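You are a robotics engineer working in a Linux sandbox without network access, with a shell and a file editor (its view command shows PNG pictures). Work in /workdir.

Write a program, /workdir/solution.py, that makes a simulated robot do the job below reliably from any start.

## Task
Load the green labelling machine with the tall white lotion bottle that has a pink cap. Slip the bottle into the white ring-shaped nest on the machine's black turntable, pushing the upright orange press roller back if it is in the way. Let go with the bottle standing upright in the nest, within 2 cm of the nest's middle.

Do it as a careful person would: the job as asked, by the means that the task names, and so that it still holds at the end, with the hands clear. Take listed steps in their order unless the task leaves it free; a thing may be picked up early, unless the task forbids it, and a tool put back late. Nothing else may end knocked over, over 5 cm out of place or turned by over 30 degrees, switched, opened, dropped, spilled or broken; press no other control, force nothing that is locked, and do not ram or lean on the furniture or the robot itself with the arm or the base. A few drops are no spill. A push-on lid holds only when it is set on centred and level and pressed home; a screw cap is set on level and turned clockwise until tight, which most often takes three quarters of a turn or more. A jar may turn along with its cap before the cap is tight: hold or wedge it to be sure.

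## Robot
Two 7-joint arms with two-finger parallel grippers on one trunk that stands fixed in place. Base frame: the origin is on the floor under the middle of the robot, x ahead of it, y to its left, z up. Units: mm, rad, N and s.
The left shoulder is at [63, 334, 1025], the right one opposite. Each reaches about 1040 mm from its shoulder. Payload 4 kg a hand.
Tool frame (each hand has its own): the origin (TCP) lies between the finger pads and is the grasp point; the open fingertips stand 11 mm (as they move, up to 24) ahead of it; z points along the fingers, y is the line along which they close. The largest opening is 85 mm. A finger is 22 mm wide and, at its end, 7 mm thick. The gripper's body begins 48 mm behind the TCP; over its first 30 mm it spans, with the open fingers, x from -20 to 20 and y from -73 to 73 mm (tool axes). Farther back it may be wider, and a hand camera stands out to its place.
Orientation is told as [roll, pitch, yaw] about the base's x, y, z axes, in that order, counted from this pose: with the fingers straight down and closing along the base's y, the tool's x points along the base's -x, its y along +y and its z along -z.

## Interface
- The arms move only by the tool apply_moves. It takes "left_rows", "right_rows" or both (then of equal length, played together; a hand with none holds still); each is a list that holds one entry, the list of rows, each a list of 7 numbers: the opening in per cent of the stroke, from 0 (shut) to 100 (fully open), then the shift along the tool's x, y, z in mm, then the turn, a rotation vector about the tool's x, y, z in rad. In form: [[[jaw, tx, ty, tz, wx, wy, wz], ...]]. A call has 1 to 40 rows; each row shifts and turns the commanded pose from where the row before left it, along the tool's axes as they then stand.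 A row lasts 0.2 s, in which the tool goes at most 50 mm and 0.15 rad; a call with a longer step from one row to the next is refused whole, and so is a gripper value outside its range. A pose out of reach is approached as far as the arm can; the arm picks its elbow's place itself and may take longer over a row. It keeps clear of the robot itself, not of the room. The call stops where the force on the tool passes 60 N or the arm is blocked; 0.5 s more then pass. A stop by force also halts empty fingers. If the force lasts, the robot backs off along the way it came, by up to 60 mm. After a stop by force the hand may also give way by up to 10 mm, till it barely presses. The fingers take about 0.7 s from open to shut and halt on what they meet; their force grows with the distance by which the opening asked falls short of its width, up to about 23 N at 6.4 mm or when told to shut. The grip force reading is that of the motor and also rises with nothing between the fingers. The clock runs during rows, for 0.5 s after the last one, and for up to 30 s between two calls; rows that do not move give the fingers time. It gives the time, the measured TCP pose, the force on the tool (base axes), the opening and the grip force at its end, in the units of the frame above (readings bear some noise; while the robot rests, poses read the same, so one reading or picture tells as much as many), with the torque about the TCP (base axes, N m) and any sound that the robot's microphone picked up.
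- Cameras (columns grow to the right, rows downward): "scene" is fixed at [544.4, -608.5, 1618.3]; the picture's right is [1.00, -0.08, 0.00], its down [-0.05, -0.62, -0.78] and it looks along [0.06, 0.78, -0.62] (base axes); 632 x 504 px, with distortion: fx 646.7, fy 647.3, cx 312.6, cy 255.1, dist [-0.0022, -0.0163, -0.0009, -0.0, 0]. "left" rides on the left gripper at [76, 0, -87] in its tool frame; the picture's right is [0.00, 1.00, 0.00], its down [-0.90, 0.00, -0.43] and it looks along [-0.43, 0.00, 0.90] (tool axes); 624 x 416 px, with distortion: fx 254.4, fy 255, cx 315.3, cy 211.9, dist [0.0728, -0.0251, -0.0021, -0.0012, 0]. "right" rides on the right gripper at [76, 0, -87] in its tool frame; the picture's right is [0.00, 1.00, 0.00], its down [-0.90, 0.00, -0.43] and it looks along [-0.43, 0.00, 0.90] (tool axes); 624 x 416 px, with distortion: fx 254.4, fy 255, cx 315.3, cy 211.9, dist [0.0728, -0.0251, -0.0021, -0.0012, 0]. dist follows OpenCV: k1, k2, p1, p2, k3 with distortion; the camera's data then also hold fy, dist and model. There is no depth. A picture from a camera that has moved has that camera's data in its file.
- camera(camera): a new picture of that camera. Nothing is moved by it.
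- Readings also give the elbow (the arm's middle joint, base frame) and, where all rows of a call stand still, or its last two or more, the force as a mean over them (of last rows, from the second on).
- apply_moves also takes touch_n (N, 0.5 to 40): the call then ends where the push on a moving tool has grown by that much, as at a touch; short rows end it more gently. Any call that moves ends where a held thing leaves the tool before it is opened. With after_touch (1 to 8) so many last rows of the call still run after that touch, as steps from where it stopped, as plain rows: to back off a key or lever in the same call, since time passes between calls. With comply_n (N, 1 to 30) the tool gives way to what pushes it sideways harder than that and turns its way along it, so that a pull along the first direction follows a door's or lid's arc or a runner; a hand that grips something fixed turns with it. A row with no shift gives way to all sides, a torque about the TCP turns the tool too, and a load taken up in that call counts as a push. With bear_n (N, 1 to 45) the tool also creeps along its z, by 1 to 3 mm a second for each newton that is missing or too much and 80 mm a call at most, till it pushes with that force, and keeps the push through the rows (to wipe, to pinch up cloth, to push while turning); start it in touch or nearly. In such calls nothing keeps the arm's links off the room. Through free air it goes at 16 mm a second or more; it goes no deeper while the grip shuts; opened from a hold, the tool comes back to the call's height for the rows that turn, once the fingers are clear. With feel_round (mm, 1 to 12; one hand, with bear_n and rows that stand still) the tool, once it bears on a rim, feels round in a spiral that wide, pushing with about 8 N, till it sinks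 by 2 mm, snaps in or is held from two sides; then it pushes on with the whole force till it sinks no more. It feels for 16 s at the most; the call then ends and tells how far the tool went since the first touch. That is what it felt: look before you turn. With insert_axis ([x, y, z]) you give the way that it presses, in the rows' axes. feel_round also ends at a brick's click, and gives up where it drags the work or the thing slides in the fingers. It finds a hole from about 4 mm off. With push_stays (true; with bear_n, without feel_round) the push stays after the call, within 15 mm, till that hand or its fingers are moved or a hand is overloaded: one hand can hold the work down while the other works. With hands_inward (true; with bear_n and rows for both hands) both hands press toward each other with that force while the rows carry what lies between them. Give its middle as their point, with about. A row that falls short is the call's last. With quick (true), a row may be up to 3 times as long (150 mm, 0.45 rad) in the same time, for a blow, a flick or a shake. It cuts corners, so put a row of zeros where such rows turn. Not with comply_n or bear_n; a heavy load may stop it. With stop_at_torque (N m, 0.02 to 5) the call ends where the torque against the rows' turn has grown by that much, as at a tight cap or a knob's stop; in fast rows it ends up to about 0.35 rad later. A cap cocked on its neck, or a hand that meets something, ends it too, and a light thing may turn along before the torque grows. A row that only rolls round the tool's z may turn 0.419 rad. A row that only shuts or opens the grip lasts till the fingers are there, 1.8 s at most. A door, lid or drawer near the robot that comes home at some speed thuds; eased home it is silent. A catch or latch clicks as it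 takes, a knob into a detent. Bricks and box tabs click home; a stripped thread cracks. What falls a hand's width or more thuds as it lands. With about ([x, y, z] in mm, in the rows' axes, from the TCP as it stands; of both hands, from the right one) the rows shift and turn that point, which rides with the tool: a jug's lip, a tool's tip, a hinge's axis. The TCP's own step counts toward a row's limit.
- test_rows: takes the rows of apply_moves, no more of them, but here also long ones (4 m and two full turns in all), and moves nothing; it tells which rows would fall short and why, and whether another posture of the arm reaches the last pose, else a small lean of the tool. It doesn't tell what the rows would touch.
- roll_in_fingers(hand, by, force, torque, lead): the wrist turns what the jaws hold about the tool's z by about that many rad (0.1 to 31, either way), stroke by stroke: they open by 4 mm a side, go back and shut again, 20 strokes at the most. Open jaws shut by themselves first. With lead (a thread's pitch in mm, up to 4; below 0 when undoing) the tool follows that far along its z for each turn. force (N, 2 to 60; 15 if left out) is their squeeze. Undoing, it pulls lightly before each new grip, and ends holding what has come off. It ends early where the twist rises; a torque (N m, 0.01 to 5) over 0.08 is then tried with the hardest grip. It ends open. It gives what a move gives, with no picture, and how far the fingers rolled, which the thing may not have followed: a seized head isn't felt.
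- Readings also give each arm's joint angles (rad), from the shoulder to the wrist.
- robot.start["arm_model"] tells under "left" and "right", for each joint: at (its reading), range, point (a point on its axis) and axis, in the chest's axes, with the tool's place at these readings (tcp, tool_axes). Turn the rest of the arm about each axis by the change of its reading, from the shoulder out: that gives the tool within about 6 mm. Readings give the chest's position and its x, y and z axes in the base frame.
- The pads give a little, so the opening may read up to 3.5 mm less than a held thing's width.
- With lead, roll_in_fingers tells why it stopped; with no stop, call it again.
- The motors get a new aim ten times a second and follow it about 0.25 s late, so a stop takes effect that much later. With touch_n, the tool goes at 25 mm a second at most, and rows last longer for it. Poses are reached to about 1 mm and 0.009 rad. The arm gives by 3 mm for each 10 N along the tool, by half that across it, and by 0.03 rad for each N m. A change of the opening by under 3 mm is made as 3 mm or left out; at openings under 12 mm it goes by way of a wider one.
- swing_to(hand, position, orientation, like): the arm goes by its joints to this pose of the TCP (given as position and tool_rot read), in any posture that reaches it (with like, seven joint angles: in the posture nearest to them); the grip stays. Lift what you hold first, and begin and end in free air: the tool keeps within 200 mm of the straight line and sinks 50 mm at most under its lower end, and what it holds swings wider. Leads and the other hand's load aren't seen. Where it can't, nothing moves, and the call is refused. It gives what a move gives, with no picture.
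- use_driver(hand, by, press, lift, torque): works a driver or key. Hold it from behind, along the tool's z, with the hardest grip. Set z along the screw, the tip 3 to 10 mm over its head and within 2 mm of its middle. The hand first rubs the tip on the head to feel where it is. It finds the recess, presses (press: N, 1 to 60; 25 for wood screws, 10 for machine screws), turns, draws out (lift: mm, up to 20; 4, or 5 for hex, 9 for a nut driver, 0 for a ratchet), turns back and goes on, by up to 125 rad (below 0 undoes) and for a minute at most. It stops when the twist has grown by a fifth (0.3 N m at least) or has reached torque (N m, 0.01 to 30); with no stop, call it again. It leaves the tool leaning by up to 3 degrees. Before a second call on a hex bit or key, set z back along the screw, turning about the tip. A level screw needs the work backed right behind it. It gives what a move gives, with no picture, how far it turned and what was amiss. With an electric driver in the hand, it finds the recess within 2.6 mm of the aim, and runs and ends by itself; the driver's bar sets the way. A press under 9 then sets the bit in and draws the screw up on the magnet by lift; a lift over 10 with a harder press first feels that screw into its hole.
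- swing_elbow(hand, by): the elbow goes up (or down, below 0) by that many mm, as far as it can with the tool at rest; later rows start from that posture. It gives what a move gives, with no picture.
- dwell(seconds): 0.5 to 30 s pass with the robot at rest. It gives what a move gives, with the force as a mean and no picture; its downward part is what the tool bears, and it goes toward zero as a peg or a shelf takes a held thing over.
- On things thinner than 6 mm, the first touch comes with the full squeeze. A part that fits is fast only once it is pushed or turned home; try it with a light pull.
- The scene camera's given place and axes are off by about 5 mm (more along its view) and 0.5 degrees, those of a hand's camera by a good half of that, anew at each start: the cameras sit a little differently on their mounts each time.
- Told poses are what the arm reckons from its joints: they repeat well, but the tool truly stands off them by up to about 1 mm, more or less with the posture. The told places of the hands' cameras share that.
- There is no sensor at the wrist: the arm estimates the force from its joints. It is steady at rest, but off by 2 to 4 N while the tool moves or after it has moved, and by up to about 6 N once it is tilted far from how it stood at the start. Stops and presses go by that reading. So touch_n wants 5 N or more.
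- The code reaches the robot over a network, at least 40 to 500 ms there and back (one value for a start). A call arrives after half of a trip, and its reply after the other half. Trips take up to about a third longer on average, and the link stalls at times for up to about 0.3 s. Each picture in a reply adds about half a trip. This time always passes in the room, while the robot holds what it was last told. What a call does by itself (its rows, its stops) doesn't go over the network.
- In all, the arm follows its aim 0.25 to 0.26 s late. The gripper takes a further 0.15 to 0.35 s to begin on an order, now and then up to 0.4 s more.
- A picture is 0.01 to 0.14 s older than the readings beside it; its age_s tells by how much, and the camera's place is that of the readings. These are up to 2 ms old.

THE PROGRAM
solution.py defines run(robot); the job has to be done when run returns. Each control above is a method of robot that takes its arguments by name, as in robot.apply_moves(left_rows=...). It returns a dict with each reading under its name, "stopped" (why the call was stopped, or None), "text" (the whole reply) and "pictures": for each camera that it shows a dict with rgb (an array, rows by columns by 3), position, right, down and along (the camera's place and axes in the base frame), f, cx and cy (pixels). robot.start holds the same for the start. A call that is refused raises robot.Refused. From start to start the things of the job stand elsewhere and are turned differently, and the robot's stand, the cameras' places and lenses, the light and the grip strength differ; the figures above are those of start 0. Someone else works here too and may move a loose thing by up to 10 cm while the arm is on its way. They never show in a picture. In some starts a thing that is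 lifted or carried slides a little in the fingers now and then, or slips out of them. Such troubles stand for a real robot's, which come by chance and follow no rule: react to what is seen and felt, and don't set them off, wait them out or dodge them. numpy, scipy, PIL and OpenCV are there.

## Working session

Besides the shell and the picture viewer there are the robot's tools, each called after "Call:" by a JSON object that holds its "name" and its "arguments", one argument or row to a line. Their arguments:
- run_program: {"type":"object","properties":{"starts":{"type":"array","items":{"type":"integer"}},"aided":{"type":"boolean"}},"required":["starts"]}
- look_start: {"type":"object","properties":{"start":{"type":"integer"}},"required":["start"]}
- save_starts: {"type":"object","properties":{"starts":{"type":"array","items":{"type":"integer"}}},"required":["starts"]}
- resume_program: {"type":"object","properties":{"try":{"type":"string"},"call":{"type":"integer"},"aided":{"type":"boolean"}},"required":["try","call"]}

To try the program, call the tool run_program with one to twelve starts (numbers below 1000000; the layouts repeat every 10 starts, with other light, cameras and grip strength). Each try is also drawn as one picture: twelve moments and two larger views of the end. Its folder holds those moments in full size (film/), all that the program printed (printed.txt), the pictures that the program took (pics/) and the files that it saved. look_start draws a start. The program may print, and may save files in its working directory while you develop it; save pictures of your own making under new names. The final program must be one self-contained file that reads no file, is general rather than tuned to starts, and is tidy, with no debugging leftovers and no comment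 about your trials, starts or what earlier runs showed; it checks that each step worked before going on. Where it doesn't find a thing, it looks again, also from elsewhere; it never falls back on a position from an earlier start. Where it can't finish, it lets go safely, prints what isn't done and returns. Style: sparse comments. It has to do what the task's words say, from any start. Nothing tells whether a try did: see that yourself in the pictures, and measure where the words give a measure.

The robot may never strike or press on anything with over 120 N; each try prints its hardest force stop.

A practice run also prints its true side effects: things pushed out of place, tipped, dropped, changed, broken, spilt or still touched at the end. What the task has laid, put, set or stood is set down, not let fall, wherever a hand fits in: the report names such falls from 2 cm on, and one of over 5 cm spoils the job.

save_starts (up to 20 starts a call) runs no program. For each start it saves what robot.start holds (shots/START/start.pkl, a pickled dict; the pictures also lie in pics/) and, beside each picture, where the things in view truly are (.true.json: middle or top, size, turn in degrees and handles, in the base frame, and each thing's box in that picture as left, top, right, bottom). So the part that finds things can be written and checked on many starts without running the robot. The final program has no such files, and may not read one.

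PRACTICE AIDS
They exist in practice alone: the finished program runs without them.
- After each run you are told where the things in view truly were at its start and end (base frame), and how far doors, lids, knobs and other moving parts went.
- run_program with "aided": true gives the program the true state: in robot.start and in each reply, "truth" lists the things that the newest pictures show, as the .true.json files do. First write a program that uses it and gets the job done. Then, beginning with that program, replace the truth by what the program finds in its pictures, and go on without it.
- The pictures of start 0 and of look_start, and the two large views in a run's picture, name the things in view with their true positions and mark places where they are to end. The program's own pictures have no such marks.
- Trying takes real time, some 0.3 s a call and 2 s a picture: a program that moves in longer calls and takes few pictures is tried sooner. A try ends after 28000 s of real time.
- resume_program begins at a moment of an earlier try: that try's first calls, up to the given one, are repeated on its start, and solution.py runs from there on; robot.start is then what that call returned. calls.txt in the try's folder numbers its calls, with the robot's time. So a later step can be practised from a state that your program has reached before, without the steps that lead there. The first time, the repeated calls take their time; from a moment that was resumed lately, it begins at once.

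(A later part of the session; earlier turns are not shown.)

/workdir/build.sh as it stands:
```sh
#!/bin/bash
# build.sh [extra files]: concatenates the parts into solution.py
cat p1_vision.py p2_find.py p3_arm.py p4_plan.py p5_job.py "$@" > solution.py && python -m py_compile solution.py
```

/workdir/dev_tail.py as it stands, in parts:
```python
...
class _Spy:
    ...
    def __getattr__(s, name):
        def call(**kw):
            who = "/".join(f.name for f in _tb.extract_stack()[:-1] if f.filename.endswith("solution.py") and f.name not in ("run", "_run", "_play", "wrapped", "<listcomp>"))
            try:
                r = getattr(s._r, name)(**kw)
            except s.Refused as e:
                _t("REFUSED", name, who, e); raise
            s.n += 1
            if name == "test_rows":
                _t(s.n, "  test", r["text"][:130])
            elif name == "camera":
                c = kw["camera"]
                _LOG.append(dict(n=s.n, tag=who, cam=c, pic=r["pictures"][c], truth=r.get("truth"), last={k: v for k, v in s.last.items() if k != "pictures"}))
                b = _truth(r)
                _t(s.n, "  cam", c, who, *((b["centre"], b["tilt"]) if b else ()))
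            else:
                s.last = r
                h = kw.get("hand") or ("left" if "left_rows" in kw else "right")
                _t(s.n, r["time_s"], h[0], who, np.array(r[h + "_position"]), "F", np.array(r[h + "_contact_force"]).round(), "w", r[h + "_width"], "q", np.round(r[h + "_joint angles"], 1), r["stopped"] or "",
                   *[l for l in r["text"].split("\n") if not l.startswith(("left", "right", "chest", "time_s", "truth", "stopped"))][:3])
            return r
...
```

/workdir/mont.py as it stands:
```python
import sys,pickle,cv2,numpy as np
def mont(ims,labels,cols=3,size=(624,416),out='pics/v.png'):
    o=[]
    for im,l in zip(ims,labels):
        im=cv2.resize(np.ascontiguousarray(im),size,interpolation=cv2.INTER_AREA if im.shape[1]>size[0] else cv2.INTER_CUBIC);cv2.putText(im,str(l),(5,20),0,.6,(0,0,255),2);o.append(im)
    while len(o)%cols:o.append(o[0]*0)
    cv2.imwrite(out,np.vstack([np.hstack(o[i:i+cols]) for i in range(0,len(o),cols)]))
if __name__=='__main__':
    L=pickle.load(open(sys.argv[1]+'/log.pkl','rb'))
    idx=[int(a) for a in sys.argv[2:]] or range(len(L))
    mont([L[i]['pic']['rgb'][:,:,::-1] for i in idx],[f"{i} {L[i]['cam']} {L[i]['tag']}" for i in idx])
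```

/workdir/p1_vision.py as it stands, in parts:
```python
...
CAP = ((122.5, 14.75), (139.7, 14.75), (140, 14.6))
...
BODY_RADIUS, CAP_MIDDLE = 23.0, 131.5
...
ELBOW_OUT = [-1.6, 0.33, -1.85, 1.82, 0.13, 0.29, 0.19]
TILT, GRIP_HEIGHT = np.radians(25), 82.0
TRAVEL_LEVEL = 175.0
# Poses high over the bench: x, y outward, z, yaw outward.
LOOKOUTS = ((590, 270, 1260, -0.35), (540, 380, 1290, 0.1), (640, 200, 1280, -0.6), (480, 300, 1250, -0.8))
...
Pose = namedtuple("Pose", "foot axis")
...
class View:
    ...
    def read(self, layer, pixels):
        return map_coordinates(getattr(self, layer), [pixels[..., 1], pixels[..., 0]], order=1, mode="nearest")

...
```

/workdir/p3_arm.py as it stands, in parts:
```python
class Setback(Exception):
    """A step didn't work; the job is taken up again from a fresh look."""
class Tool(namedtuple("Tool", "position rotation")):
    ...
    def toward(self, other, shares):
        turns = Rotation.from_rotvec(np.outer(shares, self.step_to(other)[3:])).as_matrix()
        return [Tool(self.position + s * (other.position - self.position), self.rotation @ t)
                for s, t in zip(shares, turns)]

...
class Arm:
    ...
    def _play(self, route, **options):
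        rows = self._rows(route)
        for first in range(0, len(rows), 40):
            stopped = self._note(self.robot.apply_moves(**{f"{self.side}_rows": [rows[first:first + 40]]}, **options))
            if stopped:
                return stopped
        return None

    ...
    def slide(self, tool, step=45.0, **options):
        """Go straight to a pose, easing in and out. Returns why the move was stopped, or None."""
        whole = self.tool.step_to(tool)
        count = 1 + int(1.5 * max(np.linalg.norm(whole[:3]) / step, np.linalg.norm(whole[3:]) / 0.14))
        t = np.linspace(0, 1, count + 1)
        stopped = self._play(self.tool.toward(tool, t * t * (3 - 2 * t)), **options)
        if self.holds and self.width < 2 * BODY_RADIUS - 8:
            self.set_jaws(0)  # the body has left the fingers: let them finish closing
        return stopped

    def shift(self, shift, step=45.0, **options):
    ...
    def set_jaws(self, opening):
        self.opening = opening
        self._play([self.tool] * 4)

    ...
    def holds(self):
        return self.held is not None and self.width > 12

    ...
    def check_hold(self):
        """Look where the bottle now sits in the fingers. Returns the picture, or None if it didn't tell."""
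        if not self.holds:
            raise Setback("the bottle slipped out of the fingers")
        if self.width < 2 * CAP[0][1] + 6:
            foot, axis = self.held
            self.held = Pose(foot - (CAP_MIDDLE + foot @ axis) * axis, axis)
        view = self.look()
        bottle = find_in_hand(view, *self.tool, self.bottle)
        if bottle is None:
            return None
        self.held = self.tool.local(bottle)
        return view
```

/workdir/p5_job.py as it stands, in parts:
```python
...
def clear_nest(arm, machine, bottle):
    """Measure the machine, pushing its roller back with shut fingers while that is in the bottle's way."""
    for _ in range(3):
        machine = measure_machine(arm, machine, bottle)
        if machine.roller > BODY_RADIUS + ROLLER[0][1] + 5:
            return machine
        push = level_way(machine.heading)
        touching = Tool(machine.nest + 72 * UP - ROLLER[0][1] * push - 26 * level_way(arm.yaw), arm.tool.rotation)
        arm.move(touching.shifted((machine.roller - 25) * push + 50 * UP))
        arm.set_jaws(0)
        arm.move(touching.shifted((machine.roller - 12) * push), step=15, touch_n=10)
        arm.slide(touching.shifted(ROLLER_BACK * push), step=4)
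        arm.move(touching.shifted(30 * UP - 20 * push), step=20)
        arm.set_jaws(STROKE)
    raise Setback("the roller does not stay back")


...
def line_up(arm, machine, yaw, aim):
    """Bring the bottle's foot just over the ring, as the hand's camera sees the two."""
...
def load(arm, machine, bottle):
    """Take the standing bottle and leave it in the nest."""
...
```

```bash
cd /workdir && python - <<'EOF'
import pickle
from mont import mont
L=pickle.load(open('runs/012_start50/log.pkl','rb'))
S=[l for l in L if l['n'] in (78,80,82,88,98,130)]
mont([l['pic']['rgb'][:,:,::-1] for l in S],[l['n'] for l in S],cols=3,size=(468,312))
EOF
sed -n '/^79 /p;/^131 /p' runs/012_start50/trace.txt; cat runs/012_start50/calls.txt | sed -n '78,82p;130,134p' | cut -c1-400; cat ev.py
```

```text
79 150.7 l attempt/load/carry_over/carry/move/slide [ 637.2  249.5 1046.5] F [ 1. -0. -1.] w 43.7 q [-1.1  0.8 -1.3  2.   2.4  0.  -1.5] 
131 237.2 l attempt/load/carry_over/carry/move/slide [ 635.1  249.7 1046.7] F [ 0. -1.  1.] w 0.0 q [-1.1  0.8 -1.3  2.   2.4 -0.  -1.5] stopped in row 4 (left hand): the held thing left the tool; the commanded pose is now the measured one
78 148.5 s camera
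79 150.7 s apply_moves
80 150.8 s camera
81 153.4 s apply_moves
82 153.5 s camera
130 235.4 s camera
131 237.2 s apply_moves
132 239.2 s apply_moves
133 241.0 s apply_moves
134 242.4 s apply_moves
import sys,re,glob
# events per run: moved bottle, slides, slips
for f in sorted(g for p in sys.argv[1:] for g in glob.glob(f'runs/{p}/trace.txt')):
    t=open(f).read()
    pre=re.findall(r'cam \w+ (?:survey|load/clear|load/take)\S* (\[[^\]]*\])',t);u=[]
    for p in pre:
        v=[float(x) for x in p[1:-1].split(',')]
        if not u or max(abs(a-b) for a,b in zip(v,u[-1]))>6: u.append(v)
    g=[round(float(x)) for x in re.findall(r'grip (\S+) tilt',t)]
    print(f.split('/')[1],u if len(u)>1 else '',g,'SLIP'*t.count('held thing left'))
```

View /workdir/pics/v.png

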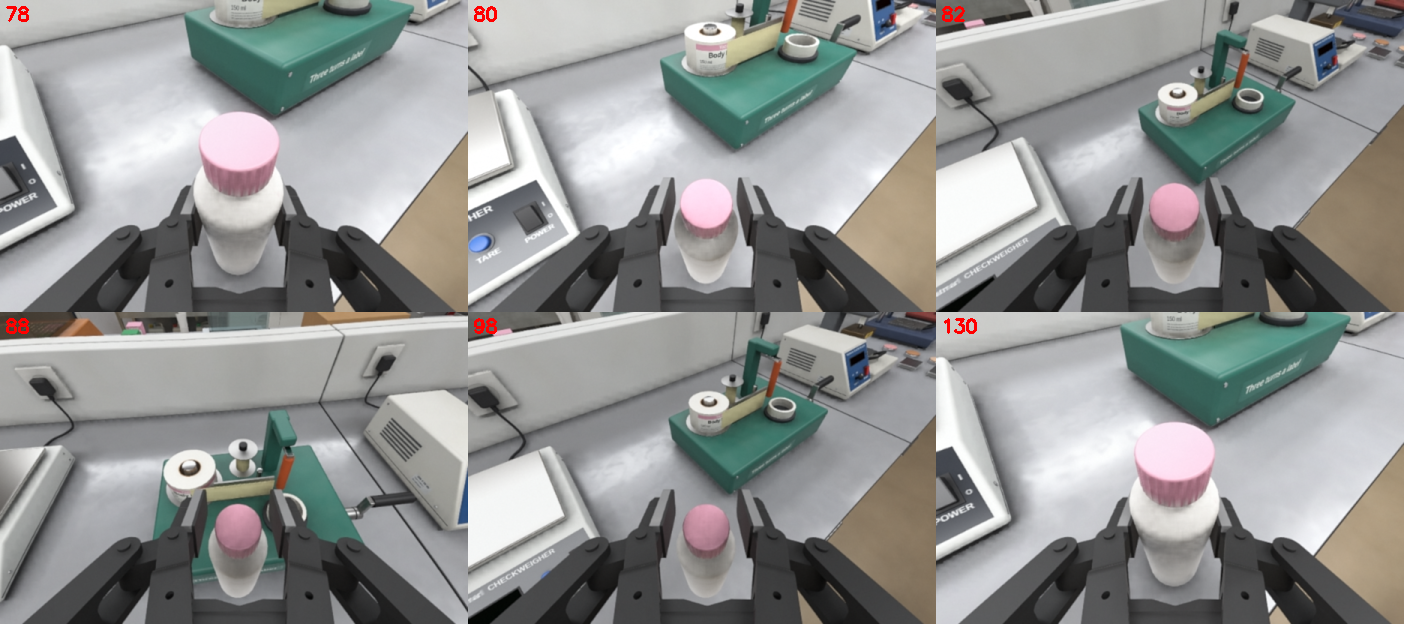

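```bash
cd /workdir && for f in $(grep -l "held thing left" runs/*/trace.txt); do echo "== $f"; n=$(grep -n "held thing left" $f | head -1 | cut -d: -f1); sed -n "$((n-6)),$((n+8))p" $f | sed -E 's/attempt\///; s/ q \[[^]]*\]//; s/ +/ /g' | cut -c1-170; done
```

```text
== runs/007_start21/trace.txt
40 77.5 l load/take/set_jaws [697.2 138.3 975.5] F [-2. -0. 3.] w 43.9 left joints allow a turn about the tool's z of: [5.934, -2.793]
41 cam left load/take/check_hold/look [704.0, 136.0, 960.0] 0
 = find_in_hand [704.18 136.46 890.65] [-0.01 -0. 1. ] grip 84.9 tilt [-0.37 -0.23]
42 79.2 l load/carry_over/carry/move/slide [ 698. 138.4 1048.1] F [-0. -0. -3.] w 43.9 left joints allow a turn about the tool's z of: [5.934, -2.793]
43 cam left load/carry_over/carry/check_hold/look [704.0, 136.0, 1033.0] 1
 = find_in_hand [703.99 136.58 963.65] [ 0. -0. 1.] grip 84.4 tilt [ 0.25 -0.17]
44 81.1 l load/carry_over/carry/move/slide [ 697.5 138.5 1122.6] F [-1. 1. -2.] w 29.5 stopped in row 4 (left hand): the held thing left the tool; the commanded pose is n
45 82.4 l load/put_back/carry_over/carry/move/slide [ 697.7 138.1 1066.2] F [-1. 0. 1.] w 0.0 left joints allow a turn about the tool's z of: [5.934, -2.793]
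46 84.8 l set_jaws [ 697.6 138.3 1066.4] F [-0. 0. 1.] w 68.9 left joints allow a turn about the tool's z of: [5.934, -2.793]
47 86.3 l rise/slide [ 658.8 151. 1085.3] F [-0. -2. -0.] w 68.9 left joints allow a turn about the tool's z of: [5.934, -2.443]
48 87.7 l rise/slide [ 658.4 150.1 1156.6] F [-1. 0. -0.] w 68.9 left joints allow a turn about the tool's z of: [6.109, -1.571]
49 89.7 l set_jaws [ 658.7 150.7 1156.1] F [-1. -0. 0.] w 85.2 left joints allow a turn about the tool's z of: [6.109, -1.571]
50 97.4 l survey/swing [ 590.4 270.4 1260.4] F [ 1. -0. -2.] w 85.2 
51 99.3 r survey/swing [ 589.5 -269.2 1260. ] F [ 1. -3. -1.] w 85.2 
52 cam left survey/look [703.0, 137.0, 960.0] 0
== runs/007_start22/trace.txt
18 42.1 l load/take/reach_for/move/slide [837.1 218.7 976.7] F [ 3. -0. -2.] w 85.3 left joints allow a turn about the tool's z of: [5.934, -2.793]
19 cam left load/take/look [844.0, 218.0, 960.0] 0
 = find_in_hand [841.58 216.86 894.36] [-0. 0. 1.] grip 82.4 tilt [-0.18 0.03]
20 44.8 l load/take/set_jaws [837. 218.7 976.3] F [ 3. -0. -2.] w 44.5 left joints allow a turn about the tool's z of: [5.934, -2.793]
21 cam left load/take/check_hold/look [844.0, 218.0, 960.0] 0
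 = find_in_hand [842.15 216.45 893.37] [0. 0. 1.] grip 82.9 tilt [0.01 0.02]
22 48.1 l load/carry_over/carry/move/slide [ 837.2 219.3 1054. ] F [ 4. -0. -2.] w 0.0 stopped in row 4 (left hand): the held thing left the tool; the commanded pose is n
23 50.7 l set_jaws [ 837.2 219.4 1054.5] F [ 4. -1. -2.] w 68.0 left joints allow a turn about the tool's z of: [6.109, -2.793]
24 52.3 l rise/slide [ 797. 225.5 1073.4] F [ 4. -1. -4.] w 68.0 left joints allow a turn about the tool's z of: [6.109, -2.793]
25 54.1 l rise/slide [ 796.8 225.4 1158.3] F [ 3. -1. -3.] w 68.0 left joints allow a turn about the tool's z of: [4.363, -4.363]
26 56.3 l set_jaws [ 796.9 225.2 1158.1] F [ 2. -1. -3.] w 84.7 left joints allow a turn about the tool's z of: [4.363, -4.363]
27 61.6 l survey/swing [ 590. 269.6 1260.1] F [ 2. -2. -2.] w 84.7 
28 63.6 r survey/swing [ 590.2 -269.4 1259.5] F [ 1. -1. 0.] w 85.3 
29 cam left survey/look [844.0, 214.0, 960.0] 0
30 cam right survey/look [844.0, 214.0, 960.0] 0
== runs/009_start42/trace.txt
 = find_bottle [812.43 123.62 911.68] [-0.94 0.35 0.02] 
38 66.3 l stand_up/take/move/slide [720. 157.9 973.8] F [-0. -1. -2.] w 66.3 
39 69.2 l stand_up/take/move/slide [727.6 154.4 923.8] F [ 1. -1. -1.] w 66.3 
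40 71.5 l stand_up/take/set_jaws [727.5 154.5 924.1] F [-1. -0. 1.] w 44.3 
41 72.7 l stand_up/move/slide [720.7 155.1 971.6] F [-1. -0. -3.] w 44.3 
42 74.7 l stand_up/move/slide [ 700.3 161.9 1097.3] F [-0. -1. -2.] w 44.3 
43 80.6 l stand_up/move/slide [ 660.3 151.4 1098.6] F [ 0. 2. -1.] w 31.6 stopped in row 28 (left hand): the held thing left the tool; the commanded pose is now the measu
44 89.2 l stand_up/set_down/shift/slide [660.4 151.1 967.7] F [ 2. 0. -1.] w 0.0 
45 91.0 l stand_up/set_down/let_go/set_jaws [660.4 151.2 967.6] F [ 2. 1. -1.] w 66.0 
46 92.8 l stand_up/set_down/let_go/shift/slide [611.9 157.5 978.4] F [ 2. 0. -3.] w 66.3 
47 94.2 l rise/shift/slide [568. 162.9 987. ] F [ 1. 0. -2.] w 66.3 
48 96.0 l rise/slide [ 568.3 162.6 1153.9] F [ 0. 2. -2.] w 66.3 
49 97.6 l set_jaws [ 568.3 162.6 1153.6] F [ 1. 2. -2.] w 85.2 
50 103.1 l survey/swing [ 590. 269.8 1260. ] F [ 0. 0. -3.] w 85.2 
51 105.0 r survey/swing [ 589.4 -270.1 1259.7] F [-2. 1. -4.] w 85.2 
== runs/012_start50/trace.txt
127 232.6 l load/take/move/slide [635.2 250.6 971.8] F [0. 1. 1.] w 84.9 
128 cam left load/take/look [638.0, 250.0, 960.0] 0
 = find_in_hand [640.25 248.16 889.83] [-0. 0.01 1. ] grip 82.0 tilt [-0.23 0.33]
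129 235.2 l load/take/set_jaws [635.1 251.1 972. ] F [1. 1. 1.] w 43.7 
130 cam left load/check_hold/look [638.0, 249.0, 960.0] 0
 = find_in_hand [640.09 246.66 888.89] [-0. 0. 1.] grip 83.1 tilt [-0.12 0.25]
131 237.2 l load/carry_over/carry/move/slide [ 635.1 249.7 1046.7] F [ 0. -1. 1.] w 0.0 stopped in row 4 (left hand): the held thing left the tool; the commanded pose is 
132 239.2 l load/put_back/set_down/let_go/set_jaws [ 635.1 249.9 1046.5] F [ 0. -1. 1.] w 66.5 heard: thud
133 241.0 l load/put_back/set_down/let_go/shift/slide [ 600. 278. 1068.5] F [ 0. -0. 0.] w 66.5 
134 242.4 l rise/shift/slide [ 567.9 303. 1087.1] F [ 0. -0. -1.] w 66.5 
135 243.6 l rise/slide [ 568. 303.2 1161.7] F [ 1. -1. 1.] w 66.5 
136 245.4 l set_jaws [ 568. 303.3 1161.5] F [ 1. -1. 1.] w 85.1 
137 252.8 l survey/swing [ 589.6 269.5 1259.9] F [ 1. -0. 0.] w 85.1 
138 254.6 r survey/swing [ 590.1 -269.3 1259.5] F [ 3. -1. -2.] w 85.1 
139 cam left survey/look [391.0, 269.0, 23.0] 90
```

```bash
cd /workdir && python - <<'EOF'
s=open('p1_vision.py').read()
s=s.replace("""TILT, GRIP_HEIGHT = np.radians(25), 82.0
""","""TILT, GRIP_HEIGHT = np.radians(25), 82.0
SQUEEZE = 38.0  # gives the full grip force on the body, yet stays clear of the cap
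""")
open('p1_vision.py','w').write(s)
s=open('p3_arm.py').read()
s=s.replace("""        stopped = self._play(self.tool.toward(tool, t * t * (3 - 2 * t)), **options)
        if self.holds and self.width < 2 * BODY_RADIUS - 8:
            self.set_jaws(0)  # the body has left the fingers: let them finish closing
        return stopped
""","""        return self._play(self.tool.toward(tool, t * t * (3 - 2 * t)), **options)
""")
s=s.replace("return self.held is not None and self.width > 12","return self.held is not None and self.width > SQUEEZE + 2.5")
s=s.replace("""        if self.width < 2 * CAP[0][1] + 6:
            foot, axis = self.held
            self.held = Pose(foot - (CAP_MIDDLE + foot @ axis) * axis, axis)
""","")
open('p3_arm.py','w').write(s)
s=open('p5_job.py').read()
s=s.replace("""    arm.set_jaws(0)
    if abs(arm.width + 2 - 2 * BODY_RADIUS) > 5:
""","""    arm.set_jaws(SQUEEZE)
    if not SQUEEZE + 2.5 < arm.width < 2 * BODY_RADIUS + 3:
""")
open('p5_job.py','w').write(s)
s=open('dev_tail.py').read()
s=s.replace('''"w", r[h + "_width"], "q",''','''"w", r[h + "_width"], "g", r[h + "_grip_force"], "q",''')
open('dev_tail.py','w').write(s)
EOF
cat > dev_loop.py <<'EOF'
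ATTEMPTS = 9
_seat = seat
_count = [0]
def seat(arm, machine, yaw):
    # practice only: carry the bottle there and back several times
    _count[0] += 1
    if _count[0] <= 4:
        line_up(arm, machine, yaw, machine.nest)
        raise Setback("again")
    _seat(arm, machine, yaw)
EOF
./build.sh dev_tail.py dev_loop.py; grep -o "g [0-9.]*" runs/012_start50/trace.txt | head -3
```

```text
g 
g 
g 
```

Call:
{"name": "run_program", "arguments": {
  "starts": [50,21,22,42],
  "aided": true
}}

```text
start 50: the program ran to its end; ended at 578 s after 391 calls; force stops 0; side effects: none; picture: runs/013_start50/film.png
truly, at the start (base frame, mm): lotion bottle middle [944.0, 210.0, 960.0], turned 65.0 degrees; bottle labeller turntable nest top [809.0, -125.0, 982.0], turned -90.0 degrees
truly, at the end (base frame, mm): lotion bottle middle [808.0, -124.0, 1052.0], turned 104.0 degrees; bottle labeller turntable nest top [809.0, -125.0, 982.0], turned -90.0 degrees; bottle labeller press roller middle [856.0, -125.0, 1049.0], slid to -0.0 (shut 0.0, open 26.0); bottle labeller turntable middle [809.0, -125.0, 982.0], turned to 0.0 degrees (shut 0.0, open 360.0); bottle labeller crank middle [809.0, -294.0, 981.0], turned to 0.0 degrees (shut 0.0, open 360.0); bottle labeller middle [859.0, -80.0, 997.0], turned -90.0 degrees; fitted label roll middle [899.0, 30.0, 1000.0], turned -90.0 degrees; checkweigher power switch middle [797.0, 380.0, 932.0], turned to -0.0 degrees (shut 0.0, open 24.0); checkweigher tare key middle [797.0, 425.0, 932.0], slid to -0.0 (shut 0.0, open 3.0); blister sealer temp dial middle [782.0, -500.0, 956.0], turned to 0.0 degrees (shut 0.0, open 70.0)
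truly, parts that move: checkweigher power switch turns from 0 (shut) to 24 (open) degrees: -0 at the start, -0 to -0 on the way, -0 at the end; checkweigher tare key slides from 0 (shut) to 3 (open) mm: -0 at the start, -0 to -0 on the way, -0 at the end; bottle labeller crank turns from 0 (shut) to 360 (open) degrees: -0 at the start, -0 to -0 on the way, 0 at the end; bottle labeller press roller slides from 0 (shut) to 26 (open) mm: -0 at the start, -0 to -0 on the way, -0 at the end; bottle labeller turntable turns from 0 (shut) to 360 (open) degrees: -0 at the start, -0 to -0 on the way, 0 at the end; blister sealer temp dial turns from 0 (shut) to 70 (open) degrees: 0 at the start, 0 to 0 on the way, 0 at the end; blister sealer power switch turns from 0 (shut) to 24 (open) degrees: -0 at the start, -0 to -0 on the way, -0 at the end; narrow labelling cabinet drawer slides from 0 (shut) to 360 (open) mm: 0 at the start, 0 to 0 on the way, 0 at the end
Setback: again.
Setback: again.
Setback: the left hand fell short.
Setback: stopped in row 5 (left hand): the held thing left the tool; the commanded pose is now the measured one.
Setback: again.
Setback: again.
Setback: stopped in row 4 (right hand): the held thing left the tool; the commanded pose is now the measured one.
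Done: the bottle stands in the nest.

start 21: the program ran to its end; ended at 640 s after 404 calls; force stops 0; side effects: none; picture: runs/013_start21/film.png
truly, at the start (base frame, mm): lotion bottle middle [703.0, 135.0, 960.0], turned -66.0 degrees; bottle labeller turntable nest top [759.0, -225.0, 982.0], turned -90.0 degrees
truly, at the end (base frame, mm): lotion bottle middle [759.0, -224.0, 1052.0], turned 0.0 degrees; bottle labeller turntable nest top [759.0, -225.0, 982.0], turned -90.0 degrees; bottle labeller press roller middle [806.0, -225.0, 1049.0], slid to -0.0 (shut 0.0, open 26.0); bottle labeller turntable middle [759.0, -225.0, 982.0], turned to -0.0 degrees (shut 0.0, open 360.0); bottle labeller middle [809.0, -180.0, 997.0], turned -90.0 degrees; bottle labeller crank middle [759.0, -394.0, 981.0], turned to -0.0 degrees (shut 0.0, open 360.0); fitted label roll middle [849.0, -70.0, 1000.0], turned -90.0 degrees; blister sealer temp dial middle [732.0, -600.0, 956.0], turned to 0.0 degrees (shut 0.0, open 70.0)
truly, parts that move: checkweigher power switch turns from 0 (shut) to 24 (open) degrees: -0 at the start, -0 to -0 on the way, -0 at the end; checkweigher tare key slides from 0 (shut) to 3 (open) mm: -0 at the start, -0 to -0 on the way, -0 at the end; checkweigher platter slides from 0 (shut) to 5 (open) mm: 0.5 at the start, 0.5 to 0.5 on the way, 0.5 at the end; bottle labeller press roller slides from 0 (shut) to 26 (open) mm: -0 at the start, -0 to -0 on the way, -0 at the end; bottle labeller turntable turns from 0 (shut) to 360 (open) degrees: -0 at the start, -0 to -0 on the way, -0 at the end; bottle labeller crank turns from 0 (shut) to 360 (open) degrees: -0 at the start, -0 to -0 on the way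, -0 at the end; blister sealer power switch turns from 0 (shut) to 24 (open) degrees: -0 at the start, -0 to -0 on the way, -0 at the end; blister sealer temp dial turns from 0 (shut) to 70 (open) degrees: 0 at the start, 0 to 0 on the way, 0 at the end
Setback: the left hand fell short.
Setback: again.
Setback: again.
Setback: the left hand fell short.
Setback: stopped in row 6 (left hand): the held thing left the tool; the commanded pose is now the measured one.
Setback: again.
Setback: again.
Done: the bottle stands in the nest.

start 22: the program ran to its end; ended at 463 s after 264 calls; force stops 0; side effects: pack bottle1 tipped; picture: runs/013_start22/film.png
truly, at the start (base frame, mm): lotion bottle middle [844.0, 218.0, 960.0], turned -164.0 degrees; bottle labeller turntable nest top [809.0, -125.0, 982.0], turned -90.0 degrees
truly, at the end (base frame, mm): lotion bottle middle [844.0, 273.0, 913.0], turned -176.0 degrees; bottle labeller turntable nest top [809.0, -125.0, 982.0], turned -90.0 degrees; bottle labeller crank middle [809.0, -294.0, 981.0], turned to -0.0 degrees (shut 0.0, open 360.0); bottle labeller press roller middle [856.0, -125.0, 1049.0], slid to -0.0 (shut 0.0, open 26.0); bottle labeller turntable middle [809.0, -125.0, 982.0], turned to -0.0 degrees (shut 0.0, open 360.0); checkweigher power switch middle [797.0, 380.0, 932.0], turned to -0.0 degrees (shut 0.0, open 24.0); checkweigher tare key middle [797.0, 425.0, 932.0], slid to -0.0 (shut 0.0, open 3.0); blister sealer temp dial middle [782.0, -500.0, 956.0], turned to 0.0 degrees (shut 0.0, open 70.0)
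truly, parts that move: checkweigher power switch turns from 0 (shut) to 24 (open) degrees: -0 at the start, -0 to -0 on the way, -0 at the end; checkweigher tare key slides from 0 (shut) to 3 (open) mm: -0 at the start, -0 to -0 on the way, -0 at the end; bottle labeller crank turns from 0 (shut) to 360 (open) degrees: -0 at the start, -0 to -0 on the way, -0 at the end; bottle labeller press roller slides from 0 (shut) to 26 (open) mm: -0 at the start, -0 to -0 on the way, -0 at the end; bottle labeller turntable turns from 0 (shut) to 360 (open) degrees: -0 at the start, -0 to -0 on the way, -0 at the end; blister sealer temp dial turns from 0 (shut) to 70 (open) degrees: 0 at the start, 0 to 0 on the way, 0 at the end; blister sealer power switch turns from 0 (shut) to 24 (open) degrees: -0 at the start, -0 to -0 on the way, -0 at the end; narrow labelling cabinet drawer slides from 0 (shut) to 360 (open) mm: 0 at the start, 0 to 0 on the way, 0 at the end
Setback: the left hand fell short.
Setback: again.
Setback: stopped in row 4 (left hand): the held thing left the tool; the commanded pose is now the measured one.
Setback: again.
Setback: stopped in row 4 (left hand): the held thing left the tool; the commanded pose is now the measured one.
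Setback: stopped in row 5 (left hand): the held thing left the tool; the commanded pose is now the measured one.
Setback: no hand can take the bottle where it is.
Setback: no hand can take the bottle where it is.
Setback: no hand can take the bottle where it is.
Not done: the bottle was not seen standing in the nest.

start 42: the program ran to its end; ended at 587 s after 405 calls; force stops 0; side effects: none; picture: runs/013_start42/film.png
truly, at the start (base frame, mm): lotion bottle middle [844.0, 218.0, 960.0], turned -164.0 degrees; bottle labeller turntable nest top [809.0, -125.0, 982.0], turned -90.0 degrees
truly, at the end (base frame, mm): lotion bottle middle [809.0, -124.0, 1052.0], turned -147.0 degrees; bottle labeller turntable nest top [809.0, -125.0, 982.0], turned -90.0 degrees; bottle labeller press roller middle [856.0, -125.0, 1049.0], slid to -0.0 (shut 0.0, open 26.0); bottle labeller turntable middle [809.0, -125.0, 982.0], turned to -0.0 degrees (shut 0.0, open 360.0); bottle labeller crank middle [809.0, -294.0, 981.0], turned to -0.0 degrees (shut 0.0, open 360.0); bottle labeller middle [859.0, -80.0, 997.0], turned -90.0 degrees; fitted label roll middle [899.0, 30.0, 1000.0], turned -90.0 degrees; blister sealer power switch middle [790.0, -565.0, 952.0], turned to -0.0 degrees (shut 0.0, open 24.0)
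truly, parts that move: checkweigher power switch turns from 0 (shut) to 24 (open) degrees: -0 at the start, -0 to -0 on the way, -0 at the end; checkweigher tare key slides from 0 (shut) to 3 (open) mm: -0 at the start, -0 to -0 on the way, -0 at the end; bottle labeller crank turns from 0 (shut) to 360 (open) degrees: -0 at the start, -0 to -0 on the way, -0 at the end; bottle labeller press roller slides from 0 (shut) to 26 (open) mm: -0 at the start, -0 to -0 on the way, -0 at the end; bottle labeller turntable turns from 0 (shut) to 360 (open) degrees: -0 at the start, -0 to -0 on the way, -0 at the end; blister sealer temp dial turns from 0 (shut) to 70 (open) degrees: 0 at the start, 0 to 0 on the way, 0 at the end; blister sealer power switch turns from 0 (shut) to 24 (open) degrees: -0 at the start, -0 to -0 on the way, -0 at the end; narrow labelling cabinet drawer slides from 0 (shut) to 360 (open) mm: 0 at the start, 0 to 0 on the way, 0 at the end
Setback: again.
Setback: again.
Setback: stopped in row 14 (left hand): the held thing left the tool; the commanded pose is now the measured one.
Setback: stopped in row 4 (left hand): the held thing left the tool; the commanded pose is now the measured one.
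Setback: stopped in row 4 (left hand): the held thing left the tool; the commanded pose is now the measured one.
Setback: again.
Setback: again.
Done: the bottle stands in the nest.
```

```bash
cd /workdir && cat > ev2.py <<'EOF'
import sys,re,glob
# per hold: grip heights over time, slips, and where the bottle then lay
for f in sorted(g for p in sys.argv[1:] for g in glob.glob(f'runs/{p}/trace.txt')):
    print('==',f.split('/')[1]); cur=None; wait=False; t0=0
    for l in open(f):
        m=re.match(r'(\d+) ([\d.]+) (\w) (\S+) \[([^\]]*)\].* w ([\d.]+) g ([\d.]+)',l)
        if m:
            n,t,h,who,p,w,g=m.groups(); t=float(t); p=[round(float(x)) for x in p.split()]
            if who.endswith('take/set_jaws'):
                if cur: print(cur)
                cur=f'{n}:{h} g{g} '+('UP ' if 'stand_up' in who else ''); t0=t; last=None
            if 'held thing left' in l:
                cur+=f' SLIP@{t-t0:.0f}s {who.split("/")[-3]} {p} w{w}'; wait=True
            if 'let_go/set_jaws' in who and cur: cur+=f' (let go {t-t0:.0f}s)'
            if 'heard' in l: cur+=' thud'
            tl=t
        m=re.search(r'grip (\S+) tilt \[([^\]]*)\]',l)
        if m and cur and 'let go' not in cur:
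            g=float(m.group(1)); tilt=max(abs(float(x)) for x in m.group(2).split())
            if last is None or abs(g-last)>2.5: cur+=f' {g:.0f}@{tl-t0:.0f}s'; last=g
            if tilt>2: cur+=f' tilt{tilt:.0f}'
        m=re.search(r'cam \w+ survey\S* (\[.*)',l)
        if m and wait: cur+=' -> '+m.group(1); wait=False
    print(cur)
EOF
python ev2.py '013*'
```

```text
== 013_start21
23:l g19.9  83@0s 139@2s 143@7s (let go 31s)
73:l g20.5  84@0s 91@10s 96@26s (let go 43s)
133:l g19.7  84@0s 90@29s (let go 45s)
197:l g20.8  84@0s 117@2s tilt6 SLIP@20s carry [702, 134, 1130] w37.7 thud (let go 22s) -> [705.0, 96.0, 960.0] 0
241:l g21.4  84@0s 150@2s tilt3 SLIP@8s carry [698, -3, 1187] w38.4 thud (let go 10s) -> [703.0, 26.0, 960.0] 0
267:l g19.8  97@0s 101@4s 108@6s 111@10s 116@18s 122@22s (let go 36s)
323:l g19.5  96@0s (let go 38s)
381:l g19.2  96@0s 101@6s (let go 23s)
== 013_start22
23:l g22.8  83@0s (let go 33s)
73:l g22.8  84@0s 87@30s (let go 48s)
134:l g21.1  83@0s SLIP@2s carry [835, 218, 1050] w38.4 (let go 4s) -> [853.0, 216.0, 960.0] 0
158:l g18.3  83@0s (let go 49s)
219:l g18.6  85@0s SLIP@3s carry [844, 217, 1050] w38.1 (let go 5s) -> [864.0, 214.0, 960.0] 0
243:l g21.4  83@0s 126@3s tilt3 SLIP@8s carry [833, 137, 1201] w38.1 thud (let go 10s) -> [844.0, 273.0, 913.0] 90
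== 013_start42
26:l g17.2  82@0s (let go 43s)
87:l g16.0  82@0s SLIP@27s put_back [838, 218, 1115] w34.7 thud (let go 28s) -> [669.0, 325.0, 913.0] 90
140:l g21.9 UP  SLIP@6s stand_up [655, 287, 1039] w38.1 thud (let go 8s) -> [779.0, 228.0, 913.0] 90
167:l g16.9 UP  SLIP@2s stand_up [742, 230, 1037] w37.5 thud (let go 4s) -> [770.0, 230.0, 913.0] 90
193:l g16.8 UP  (let go 14s)
226:l g16.6  83@0s SLIP@3s carry [716, 230, 1047] w36.9 (let go 5s) -> [714.0, 230.0, 960.0] 0
250:l g17.6  83@0s 119@2s 123@9s (let go 44s)
316:l g16.5  83@0s 90@22s (let go 39s)
378:l g16.1  83@0s (let go 23s)
== 013_start50
23:l g16.3  84@0s (let go 52s)
87:l g16.1  84@0s 129@3s 137@13s (let go 55s)
159:l g17.9  84@0s 86@6s 90@8s (let go 33s)
209:l g15.6  84@0s SLIP@6s carry [883, 127, 1153] w34.7 thud (let go 8s) -> [890.0, 138.0, 960.0] 0
235:l g16.1  97@0s 100@10s (let go 50s)
301:l g17.4  98@0s 101@5s SLIP@18s carry [806, -33, 1173] w38.0 thud (let go 19s) -> [809.0, -34.0, 1043.0] 0
344:r g18.0  83@0s 132@2s SLIP@4s carry [768, -81, 1148] w38.4 (let go 6s) -> [800.0, -51.0, 1043.0] 0
368:r g17.8  83@0s 131@2s 137@10s (let go 20s)
```

```bash
cd /workdir && awk '/^[0-9]/{n=$1} n>=250&&n<=258' runs/013_start22/trace.txt | cut -c1-200 | head -30; python - <<'EOF'
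import pickle
from mont import mont
L=pickle.load(open('runs/013_start22/log.pkl','rb'))
S=L[-2:]+[l for l in pickle.load(open('runs/012_start50/log.pkl','rb')) if l['n'] in (139,140)]
mont([l['pic']['rgb'][:,:,::-1] for l in S],[l['n'] for l in S],cols=2,size=(624,416))
EOF
```

```text
250 442.4 l attempt/load/put_back/set_down/let_go/set_jaws [ 832.9  137.1 1200.7] F [ 3.  0. -3.] w 66.0 g 0.0 q [ 0.4  0.5  0.1  1.2  0.3  0.4 -0.4] 
251 444.4 l attempt/load/put_back/set_down/let_go/shift/slide [ 788.7  141.9 1224.6] F [ 4. -1. -3.] w 66.0 g 0.0 q [ 0.4  0.4  0.1  1.3  0.3  0.4 -0.5] 
252 446.2 l set_jaws [ 788.5  141.8 1223.9] F [ 4. -2. -3.] w 85.3 g 0.2 q [ 0.4  0.4  0.1  1.3  0.3  0.4 -0.5] 
253 452.5 l survey/swing [ 589.7  270.  1259.5] F [ 2. -2. -2.] w 85.3 g 0.1 q [-1.7  0.3 -1.9  1.8  0.1  0.3  0.2] 
254 454.5 r survey/swing [ 590.2 -269.6 1259.7] F [ 2. -1. -1.] w 85.3 g 0.2 q [-1.7  0.3 -1.9  1.8  0.2  0.3  0.2] 
255   cam left survey/look [844.0, 273.0, 913.0] 90
256   cam right survey/look [844.0, 273.0, 913.0] 90
    = find_nest [ 809.41 -125.3   983.17] 
    = find_machine [ 809.41 -125.3   983.17] 0.012050428719531069 42.58722301975701 
    = find_bottle [847.86 206.7  916.74] [-0.08  1.    0.  ] 
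257 457.0 l survey/swing [ 589.8  270.2 1259.6] F [ 2. -2. -2.] w 85.3 g 0.0 q [-1.7  0.3 -1.9  1.8  0.1  0.3  0.2] 
258 458.0 r survey/swing [ 590.1 -269.9 1259.9] F [ 2. -1. -1.] w 85.3 g 0.1 q [-1.7  0.3 -1.9  1.8  0.2  0.3  0.2] 
```

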